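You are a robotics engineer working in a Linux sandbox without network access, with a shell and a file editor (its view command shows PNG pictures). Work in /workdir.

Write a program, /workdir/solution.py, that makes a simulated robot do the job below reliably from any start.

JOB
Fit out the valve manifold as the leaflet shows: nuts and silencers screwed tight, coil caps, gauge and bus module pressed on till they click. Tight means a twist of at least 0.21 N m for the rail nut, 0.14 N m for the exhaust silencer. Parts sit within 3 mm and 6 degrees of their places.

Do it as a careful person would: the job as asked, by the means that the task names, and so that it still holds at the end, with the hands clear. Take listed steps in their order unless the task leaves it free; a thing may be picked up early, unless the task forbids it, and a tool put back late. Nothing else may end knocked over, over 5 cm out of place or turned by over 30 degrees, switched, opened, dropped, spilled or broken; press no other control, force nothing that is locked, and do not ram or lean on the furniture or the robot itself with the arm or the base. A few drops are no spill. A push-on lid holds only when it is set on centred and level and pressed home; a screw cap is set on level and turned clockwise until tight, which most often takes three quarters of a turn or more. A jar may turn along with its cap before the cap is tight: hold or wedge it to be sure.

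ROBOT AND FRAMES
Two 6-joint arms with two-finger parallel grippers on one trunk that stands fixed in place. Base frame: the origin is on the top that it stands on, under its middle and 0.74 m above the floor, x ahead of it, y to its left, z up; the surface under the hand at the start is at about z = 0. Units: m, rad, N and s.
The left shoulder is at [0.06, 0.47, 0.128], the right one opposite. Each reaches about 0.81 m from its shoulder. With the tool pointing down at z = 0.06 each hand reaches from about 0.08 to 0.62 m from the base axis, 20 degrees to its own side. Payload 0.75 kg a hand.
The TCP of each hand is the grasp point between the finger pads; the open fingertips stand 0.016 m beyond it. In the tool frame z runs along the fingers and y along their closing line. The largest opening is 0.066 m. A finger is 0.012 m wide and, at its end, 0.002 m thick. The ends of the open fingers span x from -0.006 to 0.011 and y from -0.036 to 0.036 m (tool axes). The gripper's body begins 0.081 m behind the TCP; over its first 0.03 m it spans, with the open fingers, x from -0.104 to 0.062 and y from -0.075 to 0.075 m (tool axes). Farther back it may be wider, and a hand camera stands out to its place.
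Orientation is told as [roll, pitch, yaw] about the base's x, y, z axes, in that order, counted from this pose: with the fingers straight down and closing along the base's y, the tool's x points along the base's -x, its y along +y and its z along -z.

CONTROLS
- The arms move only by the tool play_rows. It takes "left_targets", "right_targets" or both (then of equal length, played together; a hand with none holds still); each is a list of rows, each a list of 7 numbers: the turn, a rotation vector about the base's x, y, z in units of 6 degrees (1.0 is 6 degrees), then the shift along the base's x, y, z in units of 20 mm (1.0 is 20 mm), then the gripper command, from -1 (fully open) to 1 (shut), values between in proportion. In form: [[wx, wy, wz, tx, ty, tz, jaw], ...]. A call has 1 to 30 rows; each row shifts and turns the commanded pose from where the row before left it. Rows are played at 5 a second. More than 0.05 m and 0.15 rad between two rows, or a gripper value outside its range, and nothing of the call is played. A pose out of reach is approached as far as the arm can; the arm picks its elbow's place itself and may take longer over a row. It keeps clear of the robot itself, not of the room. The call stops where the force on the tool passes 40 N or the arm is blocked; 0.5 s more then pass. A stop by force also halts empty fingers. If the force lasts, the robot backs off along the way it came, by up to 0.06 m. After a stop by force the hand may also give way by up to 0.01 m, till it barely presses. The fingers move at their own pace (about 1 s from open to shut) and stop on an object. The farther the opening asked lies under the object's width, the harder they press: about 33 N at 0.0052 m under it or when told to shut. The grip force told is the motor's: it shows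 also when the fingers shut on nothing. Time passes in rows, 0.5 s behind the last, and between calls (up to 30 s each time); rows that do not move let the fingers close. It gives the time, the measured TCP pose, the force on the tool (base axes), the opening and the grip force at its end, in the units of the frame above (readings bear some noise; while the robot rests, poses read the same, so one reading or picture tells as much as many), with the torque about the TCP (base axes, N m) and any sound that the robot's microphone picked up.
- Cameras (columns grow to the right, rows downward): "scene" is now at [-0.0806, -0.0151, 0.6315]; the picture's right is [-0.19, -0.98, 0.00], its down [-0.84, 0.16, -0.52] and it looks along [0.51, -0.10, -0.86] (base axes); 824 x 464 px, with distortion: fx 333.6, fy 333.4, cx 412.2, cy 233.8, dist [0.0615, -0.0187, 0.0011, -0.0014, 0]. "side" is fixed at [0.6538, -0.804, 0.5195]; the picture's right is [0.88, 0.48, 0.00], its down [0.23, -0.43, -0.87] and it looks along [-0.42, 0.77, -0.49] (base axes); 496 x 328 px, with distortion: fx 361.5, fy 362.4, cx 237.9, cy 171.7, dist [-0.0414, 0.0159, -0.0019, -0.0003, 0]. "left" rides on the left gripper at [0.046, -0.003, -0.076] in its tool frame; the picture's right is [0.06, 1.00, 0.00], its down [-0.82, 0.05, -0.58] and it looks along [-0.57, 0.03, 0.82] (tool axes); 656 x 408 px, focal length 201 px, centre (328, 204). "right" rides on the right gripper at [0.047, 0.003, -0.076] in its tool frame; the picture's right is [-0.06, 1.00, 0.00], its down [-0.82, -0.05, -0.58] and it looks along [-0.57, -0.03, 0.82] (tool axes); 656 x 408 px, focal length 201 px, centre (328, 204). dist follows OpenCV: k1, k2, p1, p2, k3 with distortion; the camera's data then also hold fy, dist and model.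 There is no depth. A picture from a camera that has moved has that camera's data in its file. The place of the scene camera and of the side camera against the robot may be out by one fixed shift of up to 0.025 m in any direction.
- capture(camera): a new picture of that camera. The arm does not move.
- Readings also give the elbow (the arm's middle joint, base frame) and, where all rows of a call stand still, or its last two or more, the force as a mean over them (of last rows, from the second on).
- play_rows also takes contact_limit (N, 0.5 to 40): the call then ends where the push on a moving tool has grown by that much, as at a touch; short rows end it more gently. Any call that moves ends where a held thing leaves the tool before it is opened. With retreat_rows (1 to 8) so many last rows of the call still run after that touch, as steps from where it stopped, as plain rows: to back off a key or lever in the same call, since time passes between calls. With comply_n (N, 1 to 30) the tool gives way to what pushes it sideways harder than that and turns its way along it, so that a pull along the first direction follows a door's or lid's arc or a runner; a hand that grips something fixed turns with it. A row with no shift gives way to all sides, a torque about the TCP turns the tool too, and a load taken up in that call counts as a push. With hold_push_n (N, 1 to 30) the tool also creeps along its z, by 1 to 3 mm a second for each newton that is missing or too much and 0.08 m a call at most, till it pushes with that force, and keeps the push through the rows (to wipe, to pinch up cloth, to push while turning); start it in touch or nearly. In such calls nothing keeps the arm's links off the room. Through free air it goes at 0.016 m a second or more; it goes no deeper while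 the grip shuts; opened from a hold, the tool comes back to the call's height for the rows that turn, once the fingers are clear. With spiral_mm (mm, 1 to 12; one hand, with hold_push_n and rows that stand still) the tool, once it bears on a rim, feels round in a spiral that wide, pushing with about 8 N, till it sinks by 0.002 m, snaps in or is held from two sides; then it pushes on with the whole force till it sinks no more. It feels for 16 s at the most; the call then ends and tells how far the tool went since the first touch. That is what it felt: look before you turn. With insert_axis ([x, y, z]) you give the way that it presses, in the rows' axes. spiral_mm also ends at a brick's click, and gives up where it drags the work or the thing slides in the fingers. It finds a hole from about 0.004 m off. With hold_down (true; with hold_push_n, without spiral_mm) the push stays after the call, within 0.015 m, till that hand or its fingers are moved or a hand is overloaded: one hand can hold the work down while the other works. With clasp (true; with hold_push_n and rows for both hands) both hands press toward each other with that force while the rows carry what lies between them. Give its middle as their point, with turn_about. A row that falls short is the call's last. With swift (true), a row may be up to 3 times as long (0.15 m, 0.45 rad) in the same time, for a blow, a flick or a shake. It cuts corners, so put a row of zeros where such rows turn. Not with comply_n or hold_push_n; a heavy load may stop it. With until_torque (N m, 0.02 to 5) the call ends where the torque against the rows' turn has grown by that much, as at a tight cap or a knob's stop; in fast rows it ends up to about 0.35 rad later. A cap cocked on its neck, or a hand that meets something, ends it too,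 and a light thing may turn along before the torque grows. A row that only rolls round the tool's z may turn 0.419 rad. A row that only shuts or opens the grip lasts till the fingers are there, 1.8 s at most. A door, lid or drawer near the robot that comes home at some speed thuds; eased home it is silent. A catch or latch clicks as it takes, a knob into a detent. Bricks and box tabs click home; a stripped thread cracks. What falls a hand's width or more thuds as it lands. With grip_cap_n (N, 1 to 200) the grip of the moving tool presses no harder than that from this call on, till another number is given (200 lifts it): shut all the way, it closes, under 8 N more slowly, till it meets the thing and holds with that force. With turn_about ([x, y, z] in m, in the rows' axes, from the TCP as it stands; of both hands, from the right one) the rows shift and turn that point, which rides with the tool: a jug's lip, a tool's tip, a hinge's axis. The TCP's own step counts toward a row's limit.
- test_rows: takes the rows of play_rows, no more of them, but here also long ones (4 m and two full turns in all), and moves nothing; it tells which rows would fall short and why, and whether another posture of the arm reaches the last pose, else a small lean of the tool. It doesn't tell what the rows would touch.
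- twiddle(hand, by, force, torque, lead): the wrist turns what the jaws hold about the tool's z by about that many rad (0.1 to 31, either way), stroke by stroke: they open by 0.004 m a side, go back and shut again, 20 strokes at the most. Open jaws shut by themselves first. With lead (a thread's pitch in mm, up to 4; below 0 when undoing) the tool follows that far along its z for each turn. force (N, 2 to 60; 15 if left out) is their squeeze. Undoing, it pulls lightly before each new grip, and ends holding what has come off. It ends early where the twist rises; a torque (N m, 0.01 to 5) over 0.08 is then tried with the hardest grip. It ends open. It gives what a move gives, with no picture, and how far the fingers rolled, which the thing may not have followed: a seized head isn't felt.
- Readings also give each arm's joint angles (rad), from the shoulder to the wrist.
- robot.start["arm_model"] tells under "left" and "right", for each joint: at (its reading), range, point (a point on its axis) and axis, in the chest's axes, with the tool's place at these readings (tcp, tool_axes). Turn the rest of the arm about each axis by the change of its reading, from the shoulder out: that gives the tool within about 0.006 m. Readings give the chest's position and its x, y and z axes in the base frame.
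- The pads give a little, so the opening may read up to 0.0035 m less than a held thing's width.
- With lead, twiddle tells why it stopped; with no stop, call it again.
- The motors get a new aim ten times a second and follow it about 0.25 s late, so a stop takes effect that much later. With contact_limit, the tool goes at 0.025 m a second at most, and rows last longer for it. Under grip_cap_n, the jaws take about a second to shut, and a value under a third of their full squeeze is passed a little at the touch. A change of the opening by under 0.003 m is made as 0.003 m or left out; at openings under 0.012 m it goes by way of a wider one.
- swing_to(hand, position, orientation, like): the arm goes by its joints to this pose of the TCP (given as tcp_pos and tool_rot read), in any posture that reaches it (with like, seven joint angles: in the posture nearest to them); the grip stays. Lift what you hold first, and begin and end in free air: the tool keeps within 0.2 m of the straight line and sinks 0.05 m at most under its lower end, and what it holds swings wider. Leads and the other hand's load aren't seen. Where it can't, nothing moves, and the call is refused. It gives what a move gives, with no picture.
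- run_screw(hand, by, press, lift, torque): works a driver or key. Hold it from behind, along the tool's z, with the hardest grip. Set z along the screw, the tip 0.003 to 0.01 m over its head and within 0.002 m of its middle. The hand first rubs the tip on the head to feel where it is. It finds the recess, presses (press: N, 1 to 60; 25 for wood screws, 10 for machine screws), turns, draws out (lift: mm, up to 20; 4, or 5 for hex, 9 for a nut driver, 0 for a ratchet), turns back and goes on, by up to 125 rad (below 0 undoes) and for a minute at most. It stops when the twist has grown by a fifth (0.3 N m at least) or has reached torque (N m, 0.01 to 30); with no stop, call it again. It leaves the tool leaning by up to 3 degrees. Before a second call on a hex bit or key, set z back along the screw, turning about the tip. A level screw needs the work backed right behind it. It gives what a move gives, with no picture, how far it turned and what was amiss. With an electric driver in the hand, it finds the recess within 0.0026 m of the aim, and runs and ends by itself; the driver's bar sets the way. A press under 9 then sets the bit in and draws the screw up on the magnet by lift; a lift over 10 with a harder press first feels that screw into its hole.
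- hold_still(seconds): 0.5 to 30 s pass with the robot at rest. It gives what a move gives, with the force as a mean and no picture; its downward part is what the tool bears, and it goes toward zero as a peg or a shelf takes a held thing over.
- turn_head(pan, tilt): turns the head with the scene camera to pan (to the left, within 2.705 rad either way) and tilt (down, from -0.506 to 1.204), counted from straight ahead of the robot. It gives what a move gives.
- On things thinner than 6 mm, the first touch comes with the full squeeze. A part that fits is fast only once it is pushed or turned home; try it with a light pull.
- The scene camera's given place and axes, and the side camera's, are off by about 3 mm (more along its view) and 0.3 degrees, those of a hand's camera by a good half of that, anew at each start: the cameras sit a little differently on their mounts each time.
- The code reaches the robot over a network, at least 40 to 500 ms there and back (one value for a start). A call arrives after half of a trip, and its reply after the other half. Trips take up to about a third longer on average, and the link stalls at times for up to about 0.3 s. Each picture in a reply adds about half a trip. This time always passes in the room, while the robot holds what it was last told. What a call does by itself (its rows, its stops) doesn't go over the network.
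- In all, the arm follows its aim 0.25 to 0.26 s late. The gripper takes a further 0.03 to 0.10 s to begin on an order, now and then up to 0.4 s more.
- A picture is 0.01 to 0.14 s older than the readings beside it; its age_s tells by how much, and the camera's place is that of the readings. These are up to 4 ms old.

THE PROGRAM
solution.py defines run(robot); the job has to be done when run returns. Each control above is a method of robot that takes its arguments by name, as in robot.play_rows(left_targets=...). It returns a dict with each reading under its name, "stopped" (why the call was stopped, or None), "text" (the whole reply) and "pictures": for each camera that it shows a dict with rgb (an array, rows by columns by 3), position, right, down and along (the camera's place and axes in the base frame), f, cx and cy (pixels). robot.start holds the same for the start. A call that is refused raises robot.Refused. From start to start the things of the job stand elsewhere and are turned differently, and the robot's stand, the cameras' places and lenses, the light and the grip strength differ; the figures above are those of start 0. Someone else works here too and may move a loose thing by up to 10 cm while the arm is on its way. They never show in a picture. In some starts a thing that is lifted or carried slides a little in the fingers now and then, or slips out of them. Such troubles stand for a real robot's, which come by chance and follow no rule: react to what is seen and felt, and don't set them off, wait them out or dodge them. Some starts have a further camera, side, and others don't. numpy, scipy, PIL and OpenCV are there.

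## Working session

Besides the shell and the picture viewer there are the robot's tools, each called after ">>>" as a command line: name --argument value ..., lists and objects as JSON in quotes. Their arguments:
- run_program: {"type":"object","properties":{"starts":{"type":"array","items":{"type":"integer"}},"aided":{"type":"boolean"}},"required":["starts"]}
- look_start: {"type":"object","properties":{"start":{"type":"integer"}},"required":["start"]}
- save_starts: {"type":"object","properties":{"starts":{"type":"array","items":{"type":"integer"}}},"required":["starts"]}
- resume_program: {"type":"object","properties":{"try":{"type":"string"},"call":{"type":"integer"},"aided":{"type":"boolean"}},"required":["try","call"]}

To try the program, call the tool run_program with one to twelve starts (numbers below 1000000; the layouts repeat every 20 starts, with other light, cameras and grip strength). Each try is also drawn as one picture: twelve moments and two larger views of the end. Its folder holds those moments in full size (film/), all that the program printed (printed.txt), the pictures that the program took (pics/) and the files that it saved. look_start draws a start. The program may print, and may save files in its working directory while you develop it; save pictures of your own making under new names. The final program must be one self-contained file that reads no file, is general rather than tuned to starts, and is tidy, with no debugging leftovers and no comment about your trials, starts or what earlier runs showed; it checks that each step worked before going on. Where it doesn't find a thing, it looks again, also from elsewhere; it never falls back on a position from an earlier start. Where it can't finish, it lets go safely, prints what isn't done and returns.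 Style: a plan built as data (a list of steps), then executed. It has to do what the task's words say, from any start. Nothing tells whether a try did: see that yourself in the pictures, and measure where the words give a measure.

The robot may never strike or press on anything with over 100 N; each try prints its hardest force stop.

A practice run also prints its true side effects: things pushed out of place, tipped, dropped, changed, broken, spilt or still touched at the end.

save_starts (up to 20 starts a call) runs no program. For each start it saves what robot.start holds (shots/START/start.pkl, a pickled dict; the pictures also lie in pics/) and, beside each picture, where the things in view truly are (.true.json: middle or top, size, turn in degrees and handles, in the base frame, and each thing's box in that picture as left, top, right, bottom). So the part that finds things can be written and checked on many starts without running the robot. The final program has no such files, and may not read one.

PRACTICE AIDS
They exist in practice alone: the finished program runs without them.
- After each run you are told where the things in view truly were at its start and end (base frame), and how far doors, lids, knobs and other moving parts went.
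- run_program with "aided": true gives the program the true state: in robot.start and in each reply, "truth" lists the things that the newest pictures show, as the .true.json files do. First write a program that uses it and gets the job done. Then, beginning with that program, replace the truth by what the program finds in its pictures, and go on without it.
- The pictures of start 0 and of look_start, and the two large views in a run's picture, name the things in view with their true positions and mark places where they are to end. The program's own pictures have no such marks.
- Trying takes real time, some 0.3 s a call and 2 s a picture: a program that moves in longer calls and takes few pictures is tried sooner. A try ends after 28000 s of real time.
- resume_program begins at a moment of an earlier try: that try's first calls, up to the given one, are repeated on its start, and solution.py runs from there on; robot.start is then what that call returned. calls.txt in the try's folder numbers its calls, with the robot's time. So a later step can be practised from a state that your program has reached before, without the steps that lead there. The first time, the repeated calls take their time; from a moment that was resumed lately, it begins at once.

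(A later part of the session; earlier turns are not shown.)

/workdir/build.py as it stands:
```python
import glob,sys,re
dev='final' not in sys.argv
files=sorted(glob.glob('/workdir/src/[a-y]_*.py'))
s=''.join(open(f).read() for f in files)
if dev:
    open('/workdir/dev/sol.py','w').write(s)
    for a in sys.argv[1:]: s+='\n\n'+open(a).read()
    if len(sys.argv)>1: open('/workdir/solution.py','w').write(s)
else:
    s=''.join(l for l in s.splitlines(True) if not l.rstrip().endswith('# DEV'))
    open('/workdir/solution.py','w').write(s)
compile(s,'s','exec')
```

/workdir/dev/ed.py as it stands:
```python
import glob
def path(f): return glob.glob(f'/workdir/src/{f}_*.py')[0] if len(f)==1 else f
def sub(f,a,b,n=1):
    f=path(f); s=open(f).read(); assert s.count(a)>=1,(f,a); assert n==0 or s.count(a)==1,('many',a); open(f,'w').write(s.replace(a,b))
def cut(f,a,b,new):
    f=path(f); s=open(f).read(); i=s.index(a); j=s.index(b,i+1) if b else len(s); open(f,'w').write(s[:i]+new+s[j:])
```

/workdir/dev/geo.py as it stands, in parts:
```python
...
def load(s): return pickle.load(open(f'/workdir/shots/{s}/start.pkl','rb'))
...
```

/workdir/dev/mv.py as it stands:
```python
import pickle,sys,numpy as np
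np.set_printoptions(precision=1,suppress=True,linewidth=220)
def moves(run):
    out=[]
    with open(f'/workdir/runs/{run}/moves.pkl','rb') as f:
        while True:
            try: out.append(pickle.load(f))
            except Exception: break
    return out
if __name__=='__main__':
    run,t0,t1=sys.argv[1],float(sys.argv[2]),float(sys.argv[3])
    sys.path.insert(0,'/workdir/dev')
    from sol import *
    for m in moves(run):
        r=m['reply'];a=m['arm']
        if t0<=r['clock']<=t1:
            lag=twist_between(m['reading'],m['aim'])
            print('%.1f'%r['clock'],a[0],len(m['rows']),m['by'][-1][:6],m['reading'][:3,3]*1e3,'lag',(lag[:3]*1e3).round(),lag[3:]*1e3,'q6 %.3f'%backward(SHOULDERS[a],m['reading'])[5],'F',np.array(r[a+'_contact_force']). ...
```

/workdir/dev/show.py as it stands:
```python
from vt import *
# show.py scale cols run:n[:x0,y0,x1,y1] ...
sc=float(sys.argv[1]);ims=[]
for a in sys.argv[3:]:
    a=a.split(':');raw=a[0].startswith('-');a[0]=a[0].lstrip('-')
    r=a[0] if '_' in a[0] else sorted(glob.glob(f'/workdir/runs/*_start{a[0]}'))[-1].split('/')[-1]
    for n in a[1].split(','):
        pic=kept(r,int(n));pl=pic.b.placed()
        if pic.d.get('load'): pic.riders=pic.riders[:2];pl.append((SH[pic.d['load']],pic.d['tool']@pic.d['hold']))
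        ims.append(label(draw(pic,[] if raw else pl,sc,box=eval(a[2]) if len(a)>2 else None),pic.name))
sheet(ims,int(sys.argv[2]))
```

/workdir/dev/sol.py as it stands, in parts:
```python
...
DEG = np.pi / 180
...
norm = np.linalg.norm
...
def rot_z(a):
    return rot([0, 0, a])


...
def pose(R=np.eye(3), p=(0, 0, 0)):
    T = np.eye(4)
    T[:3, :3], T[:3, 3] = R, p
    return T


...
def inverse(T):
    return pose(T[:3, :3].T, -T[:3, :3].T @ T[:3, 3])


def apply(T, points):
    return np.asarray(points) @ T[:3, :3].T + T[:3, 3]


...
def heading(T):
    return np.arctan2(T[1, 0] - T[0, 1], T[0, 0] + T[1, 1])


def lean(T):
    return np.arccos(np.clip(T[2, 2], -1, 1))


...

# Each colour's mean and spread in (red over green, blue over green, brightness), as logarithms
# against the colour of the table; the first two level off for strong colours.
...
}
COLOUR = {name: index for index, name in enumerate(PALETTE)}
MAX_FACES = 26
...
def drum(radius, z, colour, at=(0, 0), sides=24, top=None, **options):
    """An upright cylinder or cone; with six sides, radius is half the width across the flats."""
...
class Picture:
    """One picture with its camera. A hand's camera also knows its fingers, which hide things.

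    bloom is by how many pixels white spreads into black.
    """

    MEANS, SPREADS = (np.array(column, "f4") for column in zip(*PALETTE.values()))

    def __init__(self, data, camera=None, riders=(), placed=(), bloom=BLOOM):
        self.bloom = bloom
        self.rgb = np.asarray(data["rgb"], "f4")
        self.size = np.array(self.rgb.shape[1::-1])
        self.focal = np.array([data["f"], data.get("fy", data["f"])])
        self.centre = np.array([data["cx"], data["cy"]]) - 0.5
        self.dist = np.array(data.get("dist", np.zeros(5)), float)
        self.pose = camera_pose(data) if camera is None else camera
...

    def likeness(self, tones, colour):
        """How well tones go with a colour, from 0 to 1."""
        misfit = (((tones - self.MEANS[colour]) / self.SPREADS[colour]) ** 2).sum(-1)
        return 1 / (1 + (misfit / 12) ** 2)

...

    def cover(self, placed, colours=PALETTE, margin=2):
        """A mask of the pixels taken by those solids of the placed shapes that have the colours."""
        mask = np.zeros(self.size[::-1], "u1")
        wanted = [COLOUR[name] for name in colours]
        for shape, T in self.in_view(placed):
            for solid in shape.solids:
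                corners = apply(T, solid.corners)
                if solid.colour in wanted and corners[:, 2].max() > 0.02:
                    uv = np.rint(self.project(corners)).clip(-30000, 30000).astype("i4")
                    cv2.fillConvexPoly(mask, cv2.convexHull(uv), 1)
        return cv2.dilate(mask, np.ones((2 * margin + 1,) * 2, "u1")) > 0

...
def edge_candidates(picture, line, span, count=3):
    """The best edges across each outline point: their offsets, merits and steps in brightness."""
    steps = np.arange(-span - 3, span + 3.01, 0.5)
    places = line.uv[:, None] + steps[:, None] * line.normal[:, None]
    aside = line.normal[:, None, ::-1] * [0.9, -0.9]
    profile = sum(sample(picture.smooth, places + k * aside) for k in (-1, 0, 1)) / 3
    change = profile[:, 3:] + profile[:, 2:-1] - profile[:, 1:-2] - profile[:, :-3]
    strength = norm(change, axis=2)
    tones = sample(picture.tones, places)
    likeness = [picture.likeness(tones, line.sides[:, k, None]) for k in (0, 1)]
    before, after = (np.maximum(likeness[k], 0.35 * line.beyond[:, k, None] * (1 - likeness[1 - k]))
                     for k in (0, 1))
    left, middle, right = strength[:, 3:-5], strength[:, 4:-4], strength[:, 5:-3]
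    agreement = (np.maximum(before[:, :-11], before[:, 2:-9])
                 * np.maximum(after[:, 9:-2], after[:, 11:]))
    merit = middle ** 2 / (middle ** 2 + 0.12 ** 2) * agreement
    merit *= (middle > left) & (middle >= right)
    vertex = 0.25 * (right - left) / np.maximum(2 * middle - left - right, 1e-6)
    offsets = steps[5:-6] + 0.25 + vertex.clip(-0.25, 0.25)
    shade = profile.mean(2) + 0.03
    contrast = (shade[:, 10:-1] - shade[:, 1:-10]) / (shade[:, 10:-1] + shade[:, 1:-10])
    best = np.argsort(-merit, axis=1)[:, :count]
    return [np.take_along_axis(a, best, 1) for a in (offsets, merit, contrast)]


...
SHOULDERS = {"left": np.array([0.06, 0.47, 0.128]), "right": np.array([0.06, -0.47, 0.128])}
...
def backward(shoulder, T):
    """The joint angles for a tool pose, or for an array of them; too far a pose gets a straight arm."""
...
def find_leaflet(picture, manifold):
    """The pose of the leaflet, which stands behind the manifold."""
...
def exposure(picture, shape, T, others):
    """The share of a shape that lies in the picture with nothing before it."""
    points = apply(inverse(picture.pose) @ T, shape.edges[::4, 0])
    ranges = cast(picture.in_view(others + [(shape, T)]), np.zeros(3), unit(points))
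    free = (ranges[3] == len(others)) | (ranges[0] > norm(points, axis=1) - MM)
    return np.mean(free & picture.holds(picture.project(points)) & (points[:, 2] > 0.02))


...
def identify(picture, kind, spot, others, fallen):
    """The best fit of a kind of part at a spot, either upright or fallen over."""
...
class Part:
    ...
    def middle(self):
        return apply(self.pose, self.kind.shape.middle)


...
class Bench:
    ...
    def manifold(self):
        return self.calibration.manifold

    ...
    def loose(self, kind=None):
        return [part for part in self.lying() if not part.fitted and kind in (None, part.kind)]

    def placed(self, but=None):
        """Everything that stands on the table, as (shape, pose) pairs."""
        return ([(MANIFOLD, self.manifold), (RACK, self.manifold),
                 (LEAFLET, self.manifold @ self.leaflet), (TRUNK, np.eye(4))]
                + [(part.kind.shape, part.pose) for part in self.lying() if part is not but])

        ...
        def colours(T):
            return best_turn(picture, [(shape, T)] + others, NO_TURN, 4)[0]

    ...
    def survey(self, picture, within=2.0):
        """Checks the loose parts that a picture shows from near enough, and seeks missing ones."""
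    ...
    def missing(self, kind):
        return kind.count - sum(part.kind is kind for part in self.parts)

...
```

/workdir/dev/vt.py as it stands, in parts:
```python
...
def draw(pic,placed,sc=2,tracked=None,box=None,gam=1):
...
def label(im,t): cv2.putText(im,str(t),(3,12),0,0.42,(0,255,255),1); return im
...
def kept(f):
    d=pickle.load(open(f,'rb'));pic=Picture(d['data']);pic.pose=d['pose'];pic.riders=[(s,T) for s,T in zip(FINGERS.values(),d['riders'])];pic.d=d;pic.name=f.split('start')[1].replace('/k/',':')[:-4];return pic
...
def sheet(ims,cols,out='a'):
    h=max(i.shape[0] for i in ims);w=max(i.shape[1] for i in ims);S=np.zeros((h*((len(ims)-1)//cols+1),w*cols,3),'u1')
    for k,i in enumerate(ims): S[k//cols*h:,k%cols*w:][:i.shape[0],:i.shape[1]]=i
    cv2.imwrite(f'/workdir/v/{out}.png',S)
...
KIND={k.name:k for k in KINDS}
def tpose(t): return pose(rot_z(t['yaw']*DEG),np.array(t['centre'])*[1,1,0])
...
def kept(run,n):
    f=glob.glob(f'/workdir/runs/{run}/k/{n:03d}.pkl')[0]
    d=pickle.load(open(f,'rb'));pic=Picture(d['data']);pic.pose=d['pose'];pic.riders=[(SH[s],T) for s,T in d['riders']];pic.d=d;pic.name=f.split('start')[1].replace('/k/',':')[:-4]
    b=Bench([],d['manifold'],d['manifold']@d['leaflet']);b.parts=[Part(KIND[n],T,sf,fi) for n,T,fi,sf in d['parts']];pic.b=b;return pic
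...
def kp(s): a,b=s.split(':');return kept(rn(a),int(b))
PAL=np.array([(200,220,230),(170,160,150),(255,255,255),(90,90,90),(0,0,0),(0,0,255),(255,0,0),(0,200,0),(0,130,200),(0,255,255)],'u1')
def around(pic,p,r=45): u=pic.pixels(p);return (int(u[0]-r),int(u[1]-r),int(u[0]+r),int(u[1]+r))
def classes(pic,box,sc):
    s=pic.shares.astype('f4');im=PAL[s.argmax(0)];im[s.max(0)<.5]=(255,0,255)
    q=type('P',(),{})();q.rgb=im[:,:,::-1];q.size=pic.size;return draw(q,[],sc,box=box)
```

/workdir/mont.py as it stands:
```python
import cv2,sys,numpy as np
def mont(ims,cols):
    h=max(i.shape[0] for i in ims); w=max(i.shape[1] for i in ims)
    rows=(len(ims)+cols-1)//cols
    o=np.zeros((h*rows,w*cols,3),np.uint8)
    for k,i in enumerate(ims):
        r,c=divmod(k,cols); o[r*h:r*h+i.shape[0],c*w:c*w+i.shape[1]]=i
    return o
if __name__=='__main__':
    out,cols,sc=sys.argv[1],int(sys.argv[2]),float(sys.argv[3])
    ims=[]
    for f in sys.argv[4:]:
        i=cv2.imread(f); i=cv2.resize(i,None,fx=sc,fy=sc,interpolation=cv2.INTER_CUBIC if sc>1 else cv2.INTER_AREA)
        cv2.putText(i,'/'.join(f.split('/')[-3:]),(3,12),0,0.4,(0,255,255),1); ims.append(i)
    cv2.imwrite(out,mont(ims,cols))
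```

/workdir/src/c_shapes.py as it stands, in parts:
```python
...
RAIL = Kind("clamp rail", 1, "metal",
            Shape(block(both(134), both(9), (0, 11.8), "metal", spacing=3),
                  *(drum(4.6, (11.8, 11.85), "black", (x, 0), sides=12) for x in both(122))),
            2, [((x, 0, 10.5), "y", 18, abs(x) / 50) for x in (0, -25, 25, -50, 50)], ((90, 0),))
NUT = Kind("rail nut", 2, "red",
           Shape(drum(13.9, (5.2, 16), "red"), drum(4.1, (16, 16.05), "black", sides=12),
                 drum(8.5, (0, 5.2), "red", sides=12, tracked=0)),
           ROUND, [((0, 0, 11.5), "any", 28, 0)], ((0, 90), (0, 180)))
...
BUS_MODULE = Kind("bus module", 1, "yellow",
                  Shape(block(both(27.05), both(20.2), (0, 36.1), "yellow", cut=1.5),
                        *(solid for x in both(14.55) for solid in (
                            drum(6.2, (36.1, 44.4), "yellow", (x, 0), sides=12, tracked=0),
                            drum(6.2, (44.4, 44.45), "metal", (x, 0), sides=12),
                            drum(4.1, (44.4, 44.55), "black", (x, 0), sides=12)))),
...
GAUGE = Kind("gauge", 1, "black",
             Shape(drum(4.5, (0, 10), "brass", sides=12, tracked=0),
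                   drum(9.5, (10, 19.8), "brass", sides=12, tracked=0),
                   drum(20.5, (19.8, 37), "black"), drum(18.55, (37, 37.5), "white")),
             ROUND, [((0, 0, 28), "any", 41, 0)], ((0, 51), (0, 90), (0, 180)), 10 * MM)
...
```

View /workdir/v/a.png

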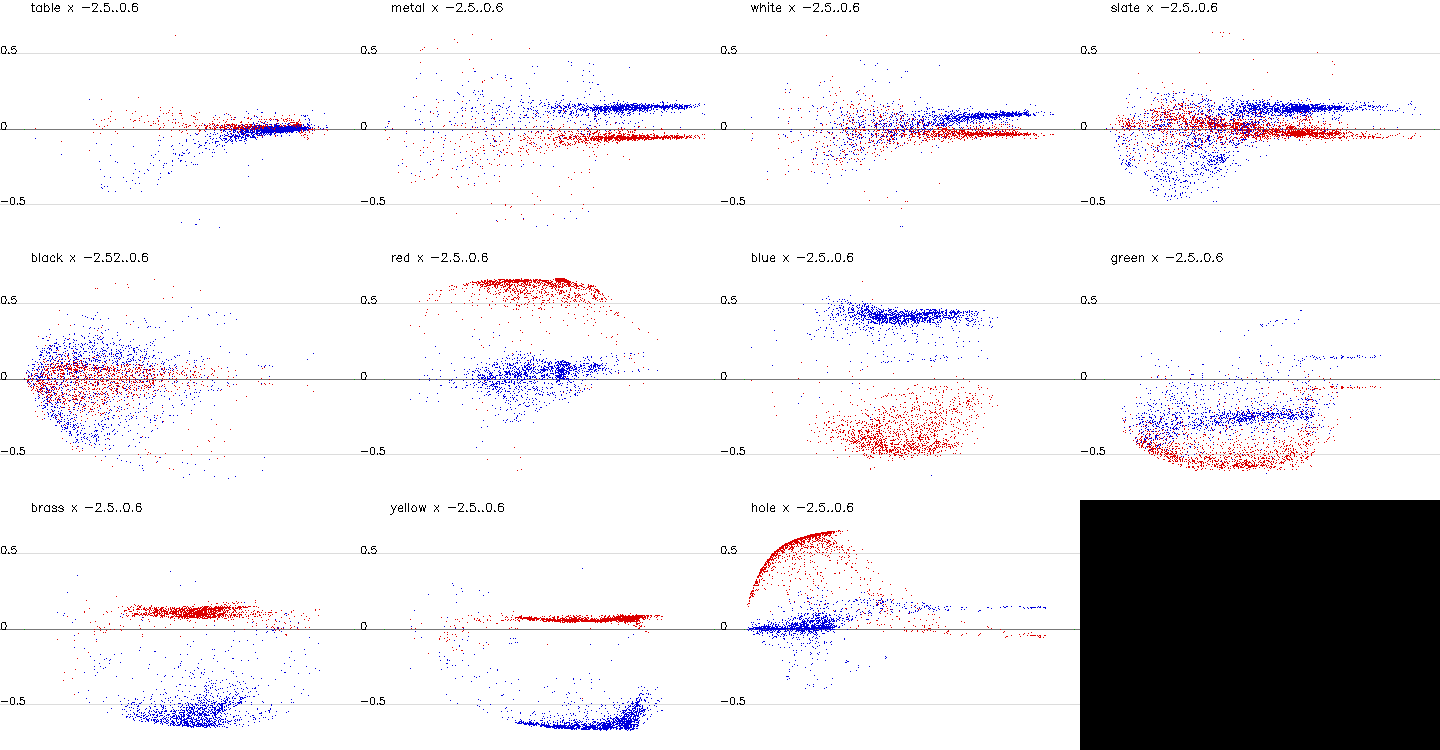

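```bash
cd /workdir/dev && export OMP_NUM_THREADS=1 && cat > ev1.py <<'E'
# near recognition of loose upright parts: true score vs fallen score
from vt import *
from multiprocessing import Pool
import os
def cases(f):
    d=pickle.load(open(f,'rb'));out=[]
    if 'tool' not in d or d['load']: return out
    pic=kept(f);b=pic.b;eye=pic.pose[:3,3]
    tr=[(t['name'],tpose(t)) for t in d['truth'] or [] if t['tilt']<3 and t['foot_top_z'][0]<.003]+[(p.kind.name,p.pose) for p in b.loose() if p.kind in(GAUGE,BUS_MODULE) and lean(p.pose)<.1 and p.seen_from<.24 and p.pose[2,3]<.005]
    for name,T in tr:
        k=KIND[name];T=T.copy();T[2,3]=b.manifold[2,3]
        if norm(T[:3,3]-eye)<.24 and exposure(pic,k.shape,T,others(pic,T))>.8: out.append((f,name,T))
    return out
def others(pic,T): return [x for i,x in enumerate(pic.b.placed()) if i<4 or norm((apply(x[1],x[0].middle)-T[:3,3])[:2])>.022]
def one(c):
    f,name,T=c;pic=kept(f);k=KIND[name];o=others(pic,T)
    u=identify(pic,k,T,o,False);v=identify(pic,k,T,o,True)
    return name,u[0],v[0],norm((u[1]-T)[:2,3]),pic.name,u[1],v[1]
if __name__=='__main__':
  with Pool(2) as P:
    if not os.path.exists('near.pkl'):
        C=sum(P.map(cases,sorted(glob.glob('/workdir/runs/02[0]_*/k/*.pkl'))),[]);S=[]
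        for k in KIND: c=[x for x in C if x[1]==k];S+=[c[i] for i in np.unique(np.linspace(0,len(c)-1,32).astype(int))]
        pickle.dump(S,open('near.pkl','wb'))
    R=P.map(one,[c for c in pickle.load(open('near.pkl','rb')) if len(sys.argv)<2 or any(a in c[1] for a in sys.argv[1:])])
  pickle.dump(R,open('nearR.pkl','wb'))
  for k in KIND:
    r=[x for x in R if x[0]==k];a=np.array([x[1:4] for x in r])
    if r: print(k[-8:],len(r),'up',np.percentile(a[:,0],[0,10,50]),'margin',np.percentile(a[:,0]-a[:,1],[0,10,50]),'worst',[x[4] for x in sorted(r,key=lambda x:x[1])[:3]])
E
cat > ev2.py <<'E'
# surveys of the first scene picture of each run
from vt import *
from multiprocessing import Pool
sol.log=lambda *a:0
def one(run):
    pic=kept(run,11);b=pic.b;b.parts=[];b.leaflet=inverse(b.manifold)@find_leaflet(pic,b.manifold);b.survey(pic);tr=pic.d['truth'];out=[]
    for t in tr:
        if not any(p.kind.name==t['name'] and norm((p.middle-t['centre'])[:2])<.018 for p in b.parts): out.append('-'+t['name'])
    for p in b.parts:
        if p.kind not in(GAUGE,BUS_MODULE) and not any(p.kind.name==t['name'] and norm((p.middle-t['centre'])[:2])<.018 for t in tr): out.append('+'+p.kind.name+str((p.middle[:2]*1e3).round()))
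    out+=['-'+k.name for k in(GAUGE,BUS_MODULE) if b.missing(k)]
    return run,out,[((p.middle[:2]*1e3).round(),round(lean(p.pose)/DEG)) for p in b.loose(GAUGE)]
if __name__=='__main__':
  with Pool(2) as P:
    for r in P.map(one,[r.split('/')[-1] for a in sys.argv[1:] or ['019','020'] for r in sorted(glob.glob(f'/workdir/runs/{a}_*'))]): print(*r)
E
time python ev1.py; time python ev2.py
```

```text
019_start65 [] [(array([ 243., -343.]), 0)]
020_start20 [] [(array([ 545., -325.]), 0)]
020_start21 [] [(array([ 485., -304.]), 0)]
020_start22 [] [(array([ 205., -324.]), 0)]
020_start23 [] [(array([ 453., -132.]), 0)]
020_start24 ['-coil cap', '-exhaust silencer', '+exhaust silencer[185. -68.]'] [(array([ 343., -262.]), 90)]
020_start26 ['-coil cap'] [(array([242.,  -1.]), 90)]
020_start28 [] [(array([ 547., -427.]), 0)]
020_start51 [] [(array([ 348., -276.]), 51)]Traceback (most recent call last):
  File "/workdir/dev/ev1.py", line 23, in <module>
    for k in KIND: c=[x for x in C if x[1]==k];S+=[c[i] for i in np.unique(np.linspace(0,len(c)-1,32).astype(int))]
                                                   ~^^^
IndexError: list index out of range

real	0m14.236s
user	0m19.415s
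sys	0m5.027s

real	0m51.136s
user	1m34.278s
sys	0m0.367s
```

```bash
cd /workdir/dev && export OMP_NUM_THREADS=1 && sed -i 's/S+=\[c\[i\] for i in np.unique(np.linspace(0,len(c)-1,32).astype(int))\]/S+=[c[i] for i in np.unique(np.linspace(0,len(c)-1,32).astype(int)) if c];print(k,len(c))/; s/others(pic,T))>.8/others(pic,T))>.62/' ev1.py && time python ev1.py
```

```text
bus module 2
blue valve 55
green valve 34
blanking plate 13
rail nut 121
exhaust silencer 58
gauge 0
coil cap 238
clamp rail 14
s module 2 up [0.55 0.56 0.61] margin [0.03 0.04 0.09] worst ['22:046', '20:072']
ue valve 32 up [0.74 0.83 0.87] margin [-0.02  0.28  0.38] worst ['22:012', '24:024', '22:047']
en valve 32 up [0.65 0.74 0.85] margin [0.15 0.23 0.31] worst ['23:018', '24:017', '21:031']
ng plate 13 up [0.72 0.73 0.77] margin [0.15 0.24 0.34] worst ['26:030', '20:035', '21:031']
rail nut 32 up [0.4  0.52 0.62] margin [-0.31 -0.24 -0.12] worst ['28:083', '23:092', '23:100']
silencer 32 up [0.5  0.52 0.88] margin [0.04 0.06 0.22] worst ['24:144', '24:153', '24:149']
coil cap 32 up [0.52 0.68 0.85] margin [-0.08 -0.02  0.  ] worst ['21:127', '26:140', '21:109']
amp rail 14 up [0.45 0.62 0.9 ] margin [-0.35 -0.09  0.38] worst ['23:036', '22:062', '20:061']
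real	1m6.598s
user	2m3.603s
sys	0m5.650s
```

```bash
cd /workdir/dev && export OMP_NUM_THREADS=1 && sed -i 's/ and p.seen_from<.24 and p.pose\[2,3\]<.005/ and abs(p.pose[2,3])<.005/; s/;print(k,len(c))//' ev1.py && rm near.pkl && cat > e3.py <<'E'
from ed import *
cut('b',"# Each colour's mean","COLOUR =",'''# How each colour mostly looks and how it looks in other light, each as a mean and a spread in
# (red over green, blue over green, brightness). These are logarithms against the colour of the
# table; the first two level off for strong colours.
PALETTE = {
    "table": ((0.0, -0.02, -0.18), (0.035, 0.05, 0.3), (0.04, -0.16, -0.95), (0.04, 0.11, 0.33)),
    "metal": ((-0.06, 0.12, -0.25), (0.04, 0.05, 0.45), (-0.04, 0.08, -1.1), (0.16, 0.13, 0.4)),
    "white": ((-0.04, 0.06, -0.35), (0.05, 0.065, 0.45), (-0.03, -0.01, -1.1), (0.13, 0.14, 0.3)),
    "slate": ((-0.04, 0.1, -0.8), (0.045, 0.08, 0.38), (0.02, -0.08, -1.65), (0.08, 0.18, 0.4)),
    "black": ((-0.03, 0.0, -1.8), (0.13, 0.2, 0.42), (0.0, 0.05, -1.15), (0.06, 0.1, 0.3)),
    "red": ((0.56, 0.0, -1.0), (0.12, 0.12, 0.5), (0.38, -0.05, -0.8), (0.12, 0.14, 0.45)),
    "maroon": ((0.45, 0.02, -2.0), (0.2, 0.1, 0.35), (0.0, 0.13, -0.8), (0.08, 0.06, 0.5)),
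    "blue": ((-0.33, 0.39, -0.95), (0.14, 0.09, 0.45), (-0.15, 0.35, -0.5), (0.08, 0.08, 0.35)),
    "green": ((-0.46, -0.26, -1.1), (0.13, 0.13, 0.5), (-0.4, -0.28, -1.9), (0.13, 0.15, 0.35)),
    "brass": ((0.11, -0.54, -0.7), (0.045, 0.11, 0.42), (0.09, -0.35, -0.5), (0.05, 0.11, 0.4)),
    "yellow": ((0.065, -0.58, -0.45), (0.045, 0.11, 0.42), (0.06, -0.35, -0.6), (0.05, 0.12, 0.5)),
}
''')
sub('d','''    MEANS, SPREADS = (np.array(column, "f4") for column in zip(*PALETTE.values()))
''','''    LOOKS = np.array(list(PALETTE.values()), "f4").reshape(-1, 2, 2, 3).transpose(1, 2, 3, 0)
''')
cut('d','    def likeness(self','    def cover(','''    def unlikeness(self, tones, colour):
        """How far tones, given as three arrays, are from the nearer of a colour's two looks."""
        usual, other = (sum(np.square((t - m[colour]) / s[colour]) for t, m, s in zip(tones, *look))
                        for look in self.LOOKS)
        return np.minimum(usual, other + 2)

    def likeness(self, tones, colour):
        """How well tones go with a colour, from 0 to 1."""
        return 1 / (1 + (self.unlikeness(np.moveaxis(tones, -1, 0), colour) / 12) ** 2)

    @cached_property
    def shares(self):
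        """For each colour a map of how likely each pixel is to show it."""
        tones = cv2.split(self.tones)
        maps = np.array([1 / np.square(np.square(1 + self.unlikeness(tones, colour) / 8))
                         for colour in COLOUR.values()])
        return np.minimum(1.3 * maps / np.maximum(maps.max(0), 0.025), 1).astype("f2")

''')
sub('d','''    merit = middle ** 2 / (middle ** 2 + 0.12 ** 2) * agreement
''','''    shade = profile.mean(2) + 0.03
    merit = middle ** 2 / (middle ** 2 + (0.045 + 0.1 * shade[:, 5:-6]) ** 2) * agreement
''')
sub('d','''    shade = profile.mean(2) + 0.03
    contrast''','''    contrast''')
sub('c','''drum(4.1, (16, 16.05), "black", sides=12),
                 drum(8.5, (0, 5.2), "red", sides=12, tracked=0)),''','''drum(4.1, (16, 16.05), "maroon", sides=12),
                 drum(8.5, (0.05, 5.2), "red", sides=12, tracked=0),
                 drum(4.1, (0, 0.05), "maroon", sides=12)),''')
E
python e3.py; cd ..; python build.py dev/trace.py; cd dev; time python ev1.py; python ev2.py
```

```text
s module 15 up [0.47 0.6  0.78] margin [-0.06  0.05  0.16] worst ['24:052', '24:047', '22:046']
ue valve 32 up [0.76 0.88 0.92] margin [-0.01  0.28  0.44] worst ['22:012', '23:012', '20:005']
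en valve 32 up [0.79 0.83 0.92] margin [0.21 0.27 0.37] worst ['21:005', '23:018', '21:031']
ng plate 13 up [0.77 0.83 0.9 ] margin [0.17 0.26 0.43] worst ['26:030', '24:030', '23:030']
rail nut 32 up [0.77 0.82 0.89] margin [-0.02  0.14  0.27] worst ['28:083', '26:066', '28:079']
silencer 32 up [0.82 0.83 0.93] margin [0.1  0.15 0.24] worst ['24:153', '24:134', '24:149']
gauge 5 up [0.84 0.85 0.86] margin [0.43 0.43 0.45] worst ['26:157', '20:164', '21:143']
coil cap 32 up [0.64 0.75 0.89] margin [-0.04 -0.01  0.01] worst ['21:127', '26:140', '21:109']
amp rail 14 up [0.69 0.72 0.95] margin [-0.02  0.06  0.47] worst ['20:061', '23:036', '20:060']
019_start65 [] [(array([ 243., -343.]), 0)]
020_start20 [] [(array([ 545., -325.]), 0)]
020_start21 [] [(array([ 485., -304.]), 0)]
020_start22 ['-coil cap'] [(array([ 390., -227.]), 90)]
020_start23 [] [(array([ 453., -132.]), 0)]
020_start24 [] [(array([ 343., -261.]), 90)]
020_start26 ['-coil cap'] [(array([ 343., -267.]), 90)]
020_start28 [] [(array([ 546., -427.]), 0)]
020_start51 [] [(array([ 349., -276.]), 51)]
real	1m14.430s
user	2m16.733s
sys	0m6.815s
```

```bash
cd /workdir/dev && export OMP_NUM_THREADS=1 && grep "gauge" ../runs/020_start26/log.txt | grep -v "==" | cut -c1-110 | head -8; cat > t38.py <<'E'
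from vt import *
R=pickle.load(open('nearR.pkl','rb'));ims=[];im2=[]
for name,n in [('bus module',3),('coil cap',2),('clamp rail',2)]:
    for x in sorted([r for r in R if r[0]==name],key=lambda r:r[1])[:n]:
        pic=kp(x[4]);k=KIND[name];sc=2.5 if k is not RAIL else .625;b=around(pic,apply(x[5],k.shape.middle),100/sc)
        ims.append(label(draw(pic,[(k.shape,x[5])],sc,box=b),x[4]+' %.2f'%x[1]));im2.append(classes(pic,b,sc))
im3=[]
for s,p in [('22:11',(.205,-.324)),('22:11',(.39,-.227)),('26:11',(.343,-.267)),('24:11',(.343,-.262))]:
    pic=kp(s);b=around(pic,np.r_[p,.02],20);im3+=[draw(pic,[],5,box=b),classes(pic,b,5)]
sheet(ims+im2+im3[:7],7)
E
python t38.py
```

```text
  found gauge 0.59 [ 321.7 -301.7   20. ] lean 90
  check gauge 0.59 d=0.80 [ 321.5 -301.5   20. ] moved [0.  0.2 0. ] lean 90
  check gauge 0.63 d=0.21 [ 301.5 -283.9   20. ] moved [-20.   17.7  -0. ] lean 90
  choose right cost 5.4 the gauge port [ 300.9 -283.6   19.9] slant 60
  check gauge 0.66 d=0.12 [ 371.7 -258.5   19.8] moved [70.8 25.1 -0.1] lean 90
  check gauge 0.51 d=0.12 [ 339.5 -205.1   -0.3] moved [-32.2  53.4 -20.1] lean 0
TROUBLE the gauge is not where it was
  found gauge 0.60 [ 343.4 -247.6   19.9] lean 90Traceback (most recent call last):
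  File "/workdir/dev/t38.py", line 6, in <module>
    ims.append(label(draw(pic,[(k.shape,x[5])],sc,box=b),x[4]+' %.2f'%x[1]));im2.append(classes(pic,b,sc))
                                                                                        ~~~~~~~^^^^^^^^^^
  File "/workdir/dev/vt.py", line 60, in classes
    s=pic.shares.astype('f4');im=PAL[s.argmax(0)];im[s.max(0)<.5]=(255,0,255)
                                 ~~~^^^^^^^^^^^^^
IndexError: index 10 is out of bounds for axis 0 with size 10
```

View /workdir/v/a.png

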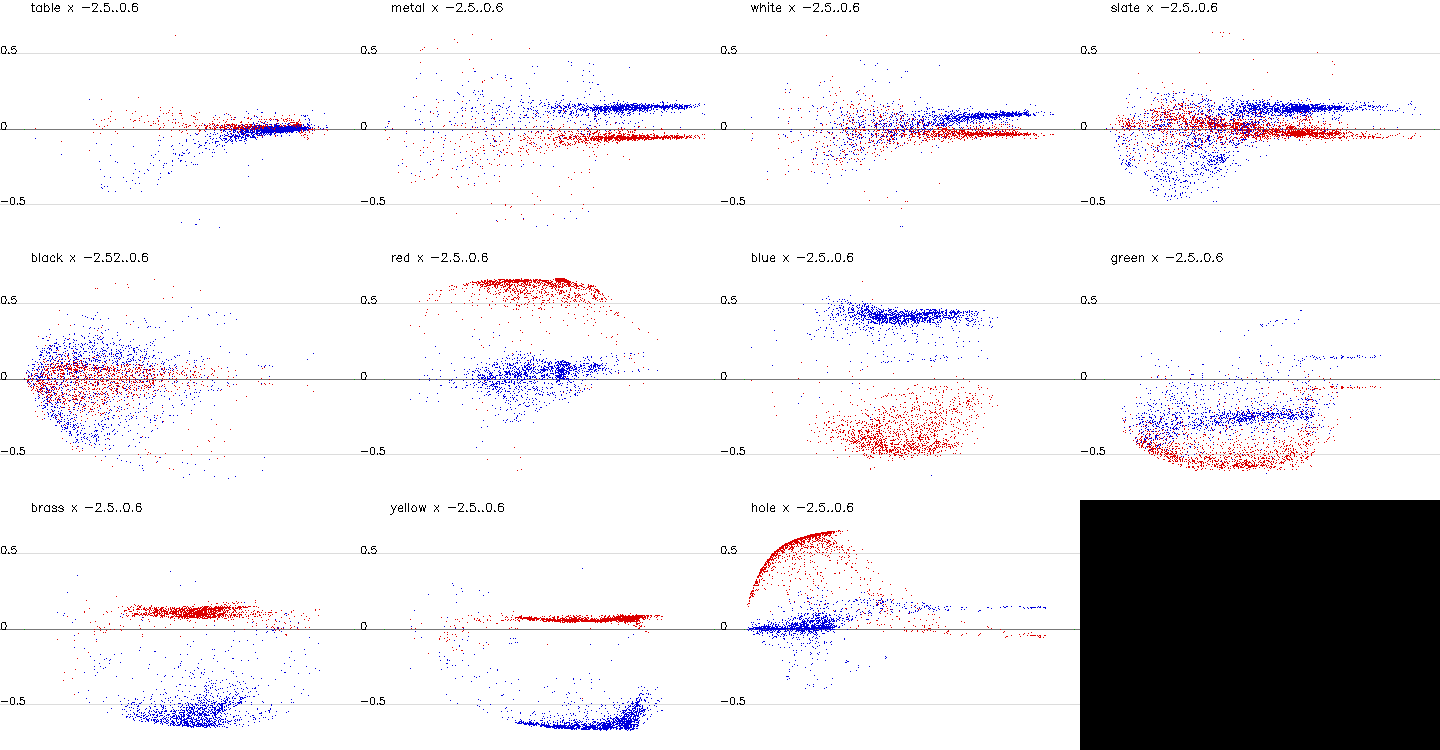

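```bash
cd /workdir/dev && export OMP_NUM_THREADS=1 && sed -i 's/(0,0,255),(255,0,0)/(0,0,255),(0,0,110),(255,0,0)/' vt.py && grep "choose.*gauge" ../runs/020_start26/log.txt | tail -1 && p=$(grep "choose.*gauge" ../runs/020_start26/log.txt | tail -1 | sed -E 's/.*\[ *([-0-9.]+) +([-0-9.]+).*/\1e-3,\2e-3/') && sed -i "s/('22:11',(.39,-.227)),('26:11',(.343,-.267)),('24:11',(.343,-.262))/('26:11',($p)),('24:11',(.343,-.262)),('22:11',(.39,-.227))/" t38.py && python t38.py
```

```text
  choose left cost 0.1 the gauge port [151.5 -63.4   0.5] slant 0
```

View /workdir/v/a.png

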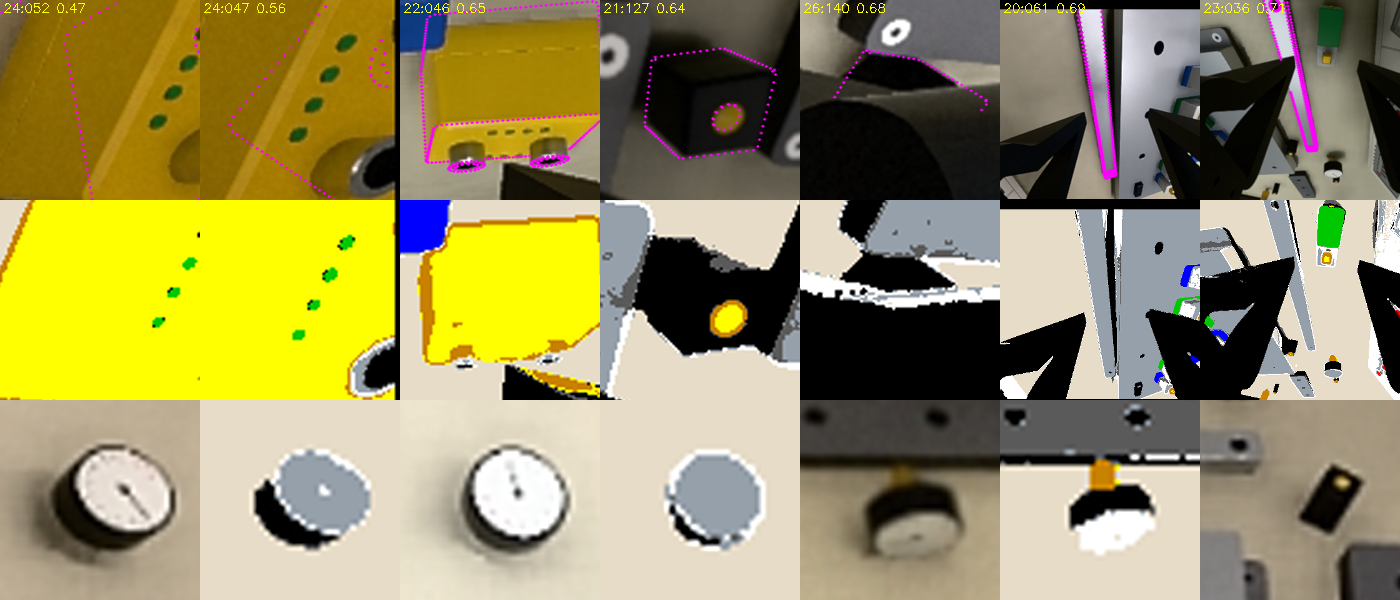

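```bash
cd /workdir && for s in 22 24 26 28 51; do echo "-- $s"; grep -E "=====|^[0-9]|choose|pic " runs/020_start$s/log.txt | awk '/=====/{s=$0} /choose/{c=$0} /pic /{p=$2} /passed its limit/{print substr(s,7,40) "|" substr(c,10,70) "| pic " p "|" substr(l,1,42) "|" substr($0,1,110)} /^[0-9]/{l=$0}' | sed -E 's/ +/ /g; s/Mz.*stopped//'; done; cd dev; python - <<'E'
from vt import *
for r in sorted(glob.glob('/workdir/runs/020_*')):
    d=pickle.load(open(r+'/k/012.pkl','rb'));print(r[-2:],d['manifold'][:2,3],d['leaflet'][:3,3]*1e3,round(heading(d['leaflet'])/DEG,1))
E
python show.py 1 2 24:11:150,0,700,300 24:48
```

```text
-- 22
set on blue valve (station 6)|right cost 5.0 station 6 [236.7 162.9 25.6] slant 52| pic 55|303.0 l n2 [ 265. -131.2 57.1] F [-8. 2|307.2 l n2 hold_push_n=6 spiral_mm=4 insert_axis=[0, 0, -1] [ 265.5 -131.8 52.4] F [ 11. -28. 9.] Mz -0.06
-- 24
set on blue valve (station 6)|left cost 3.6 station 6 [502.2 114.7 -0.6] slant 8| pic 42|312.7 l n1 [501.5 115.8 26.5] F [10. -8. |314.0 l n29 [501.3 115.7 47.8] F [ 2. -1. 4.]  in row 3 (left hand): the force on 
set on blue valve (station 6)|left cost 3.6 station 6 [502.2 114.7 -0.6] slant 8| pic 42|315.1 l n0 [500.7 115.8 46. ] F [-18. 12|316.6 l n12 [500. 116.6 67.7] F [-8. 5. 2.]  in row 3 (left hand): the force on 
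set on blue valve (station 6)|left cost 2.0 station 6 [394.1 250.4 -1.5] slant 15| pic 47|350.9 l n23 [316.2 -84.8 104. ] F [ 20. -3|351.8 l n0 [315.9 -84.5 105.1] F [-14. 24. -8.]  (left hand): the force on the too
-- 26
set on rail nut (stud 2)|left cost 1.0 stud 2 [497.3 187.1 -0.6] slant 8| pic 91|612.7 l n0 [299.7 -73.4 107.8] F [ 15. -36|614.7 l n0 [299.2 -73.2 107.3] F [-12. 24. -7.]  (left hand): the force on the too
set on rail nut (stud 2)|left cost 1.0 stud 2 [497.3 187.1 -0.6] slant 8| pic 95|629.6 l n0 [300.7 -74.2 108.5] F [ 4. -9. |631.0 l n2 [300.2 -73.5 99.9] F [-12. 29. -7.]  in row 2 (left hand): the force o
press on coil cap (coil 1)|left cost 0.7 coil 1 [ 81.3 -117.8 -1.1] slant 0| pic 164|1315.7 l n1 [ 81.4 -116. 18.6] F [ 0.|1317.2 l n15 [ 81.7 -114.8 44. ] F [-2. 34. -5.]  in row 4 (left hand): the forc
press on coil cap (coil 2)|right cost 3.0 coil 2 [ 335.9 -279.2 -0.8] slant 15| pic 182|1418.4 r n2 [328.7 96.8 79.1] F [-14. -2|1419.7 r n2 [328.5 96.8 79. ] F [2. 3. 1.]  in row 2 (right hand): the force on th
press on coil cap (coil 2)|right cost 3.0 coil 2 [ 335.9 -279.2 -0.8] slant 15| pic 188|1448.5 r n2 [328.5 96.7 78.1] F [16. 35.|1449.5 r n2 [328.1 96.1 81. ] F [-13. -26. -5.]  in row 2 (right hand): the forc
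press on coil cap (coil 3)|right cost 1.4 coil 3 [ 148.2 -278.7 -0.8] slant 8| pic 200|1533.1 r n2 [328.1 63.6 78.2] F [-1. -4.|1534.6 r n2 [328.1 63.7 79.3] F [-10. -21. -7.]  in row 2 (right hand): the forc
-- 28
set on rail nut (stud 2)|right cost 6.1 stud 2 [423.4 1. 13.4] slant 46| pic 90|815.1 r n0 [439.7 -9.8 75. ] F [-25. -17|817.8 r n26 [437.9 -9.5 88.9] F [-29. -21. -2.]  in row 3 (right hand): the force
-- 51
set on blue valve (station 3)|left cost 1.9 station 3 [260.4 142.4 -1.2] slant 8| pic 31|210.8 l n2 [314.3 -81. 56. ] F [ 1. -5. |212.1 l n2 [314.3 -80.9 53.8] F [ 9. -14. 3.]  in row 2 (left hand): the force o
20 [ 0.34 -0.1 ] [-90.23 215.81  -0.  ] 0.2
21 [0.34 0.  ] [ 90.01 243.45   0.  ] -6.5
22 [ 0.29 -0.05] [-67.57 239.26   0.  ] -0.0
23 [ 0.29 -0.  ] [-26.27 242.92   0.  ] 2.2
24 [ 0.34 -0.  ] [  9.98 234.02   0.  ] -4.9
26 [0.34 0.05] [ 20.36 235.96   0.  ] 5.1
28 [ 0.34 -0.1 ] [ -7.17 236.67  -0.  ] -3.7
51 [ 0.34 -0.1 ] [-70.12 215.22  -0.  ] -1.1
```

View /workdir/v/a.png

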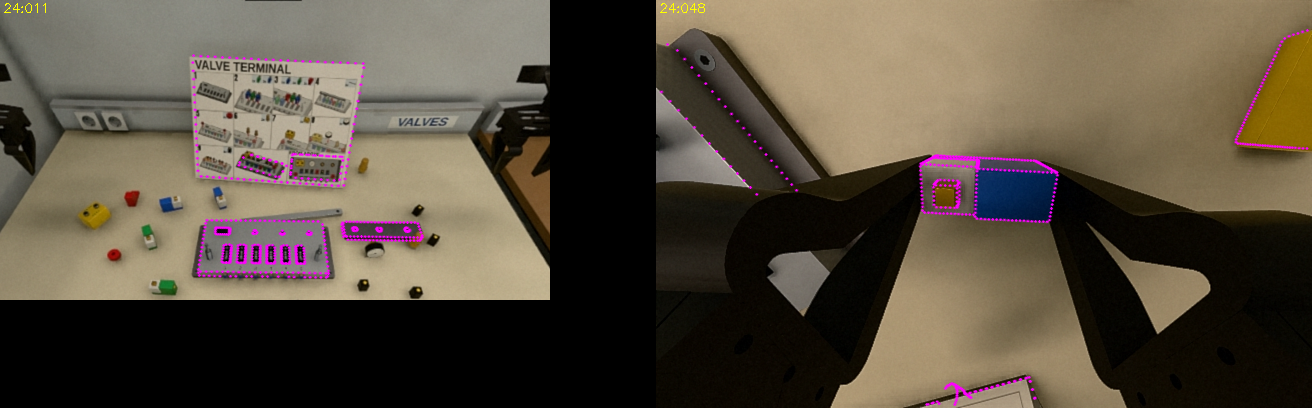

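```bash
cd /workdir/dev && export OMP_NUM_THREADS=1 && cat > t39.py <<'E'
from vt import *
from mv import moves
X=[]
for r in sorted(glob.glob('/workdir/runs/02[0]_*')):
    for m in moves(r.split('/')[-1]):
        a=m['arm'];q=backward(SHOULDERS[a],m['reading']);F=np.array(m['reply'][a+'_contact_force'])
        if not m['rows']: X.append((q[2],(rot_z(-q[0])@F)[0],F[2],*m['drag'][[1,2,4]],norm(F),q[4],q[1]))
        if 'passed its' in m['reply']['text']: print(r[-2:],m['by'][-2:],q[[1,2,4]],m['drag'][[1,2,4]])
X=np.array(X)
for lo,hi in zip([.4,.55,.65,.75,.85,1,1.2,1.5,1.8],[.55,.65,.75,.85,1,1.2,1.5,1.8,3]):
    x=X[(X[:,0]>lo)&(X[:,0]<=hi)];print(lo,len(x),np.percentile(x[:,6],[50,90,100]).round() if len(x) else '',end=' | ')
    for d in [(1,1,-1),(1,-1,-1),(1,-1,1),(-1,1,1),(-1,1,-1),(-1,-1,1)]:
        y=x[(abs(x[:,3:6]-d)<.2).all(1)];print(np.median(y[:,1:3],0).round() if len(y) else '-',end=' ')
    print()
E
python t39.py
```

```text
22 ['insert', 'play'] [1.  0.5 1.3] [ 0.1 -1.   1. ]
24 ['follow', 'play'] [1.  0.6 1.7] [ 1. -1.  1.]
24 ['follow', 'play'] [0.9 0.6 1.7] [ 1.  1. -1.]
24 ['travel', 'follow'] [0.9 0.6 1.5] [-1.  1. -1.]
26 ['move', 'follow'] [0.9 0.6 1.6] [-1.  1. -1.]
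26 ['follow', 'play'] [0.9 0.6 1.6] [-1.  1. -1.]
26 ['follow', 'play'] [1.  0.6 1.6] [ 1.  1. -1.]
26 ['follow', 'play'] [0.9 0.7 1.3] [-1.  1. -1.]
26 ['follow', 'play'] [0.9 0.7 1.3] [ 1. -1.  1.]
26 ['follow', 'play'] [0.8 0.8 1.3] [ 1. -1.  1.]
28 ['follow', 'play'] [1.  0.5 1.6] [-0.1  0.1  0. ]
51 ['follow', 'play'] [1.  0.6 1.4] [-1.   1.  -0.2]
0.4 95 [30. 36. 40.] | [7. 6.] [-31.  -1.] [-30.  -4.] [33.  4.] [35.  0.] [-3. -8.] 
0.55 114 [23. 36. 39.] | [-1.  4.] [-31.  -4.] [-30.  -4.] - [36.  1.] [ 5. -7.] 
0.65 195 [22. 35. 39.] | [ 6. 18.] [ 6. 17.] [-29.  -5.] [26.  0.] [34.  3.] [-1. -8.] 
0.75 282 [21. 33. 38.] | [ 7. 19.] [-31.  -6.] [-29.  -4.] - [33.  1.] [-1. -8.] 
0.85 132 [11. 28. 32.] | [5. 6.] [-18.  -1.] [-26.  -1.] - [29.  0.] [-1. -8.] 
1 604 [ 9. 23. 29.] | [5. 5.] [-20.  -1.] [-21.  -3.] - [25. -0.] [-1. -8.] 
1.2 598 [ 8. 19. 25.] | [4. 5.] [-17.  -1.] [-18.  -3.] - [21. -0.] [-0. -8.] 
1.5 780 [ 7. 14. 20.] | [3. 6.] [-15.   0.] [-16.  -2.] - [17. -1.] [-0. -9.] 
1.8 434 [ 7. 11. 16.] | [2. 6.] - [-12.  -2.] - [14. -2.] [-0. -8.] 
```

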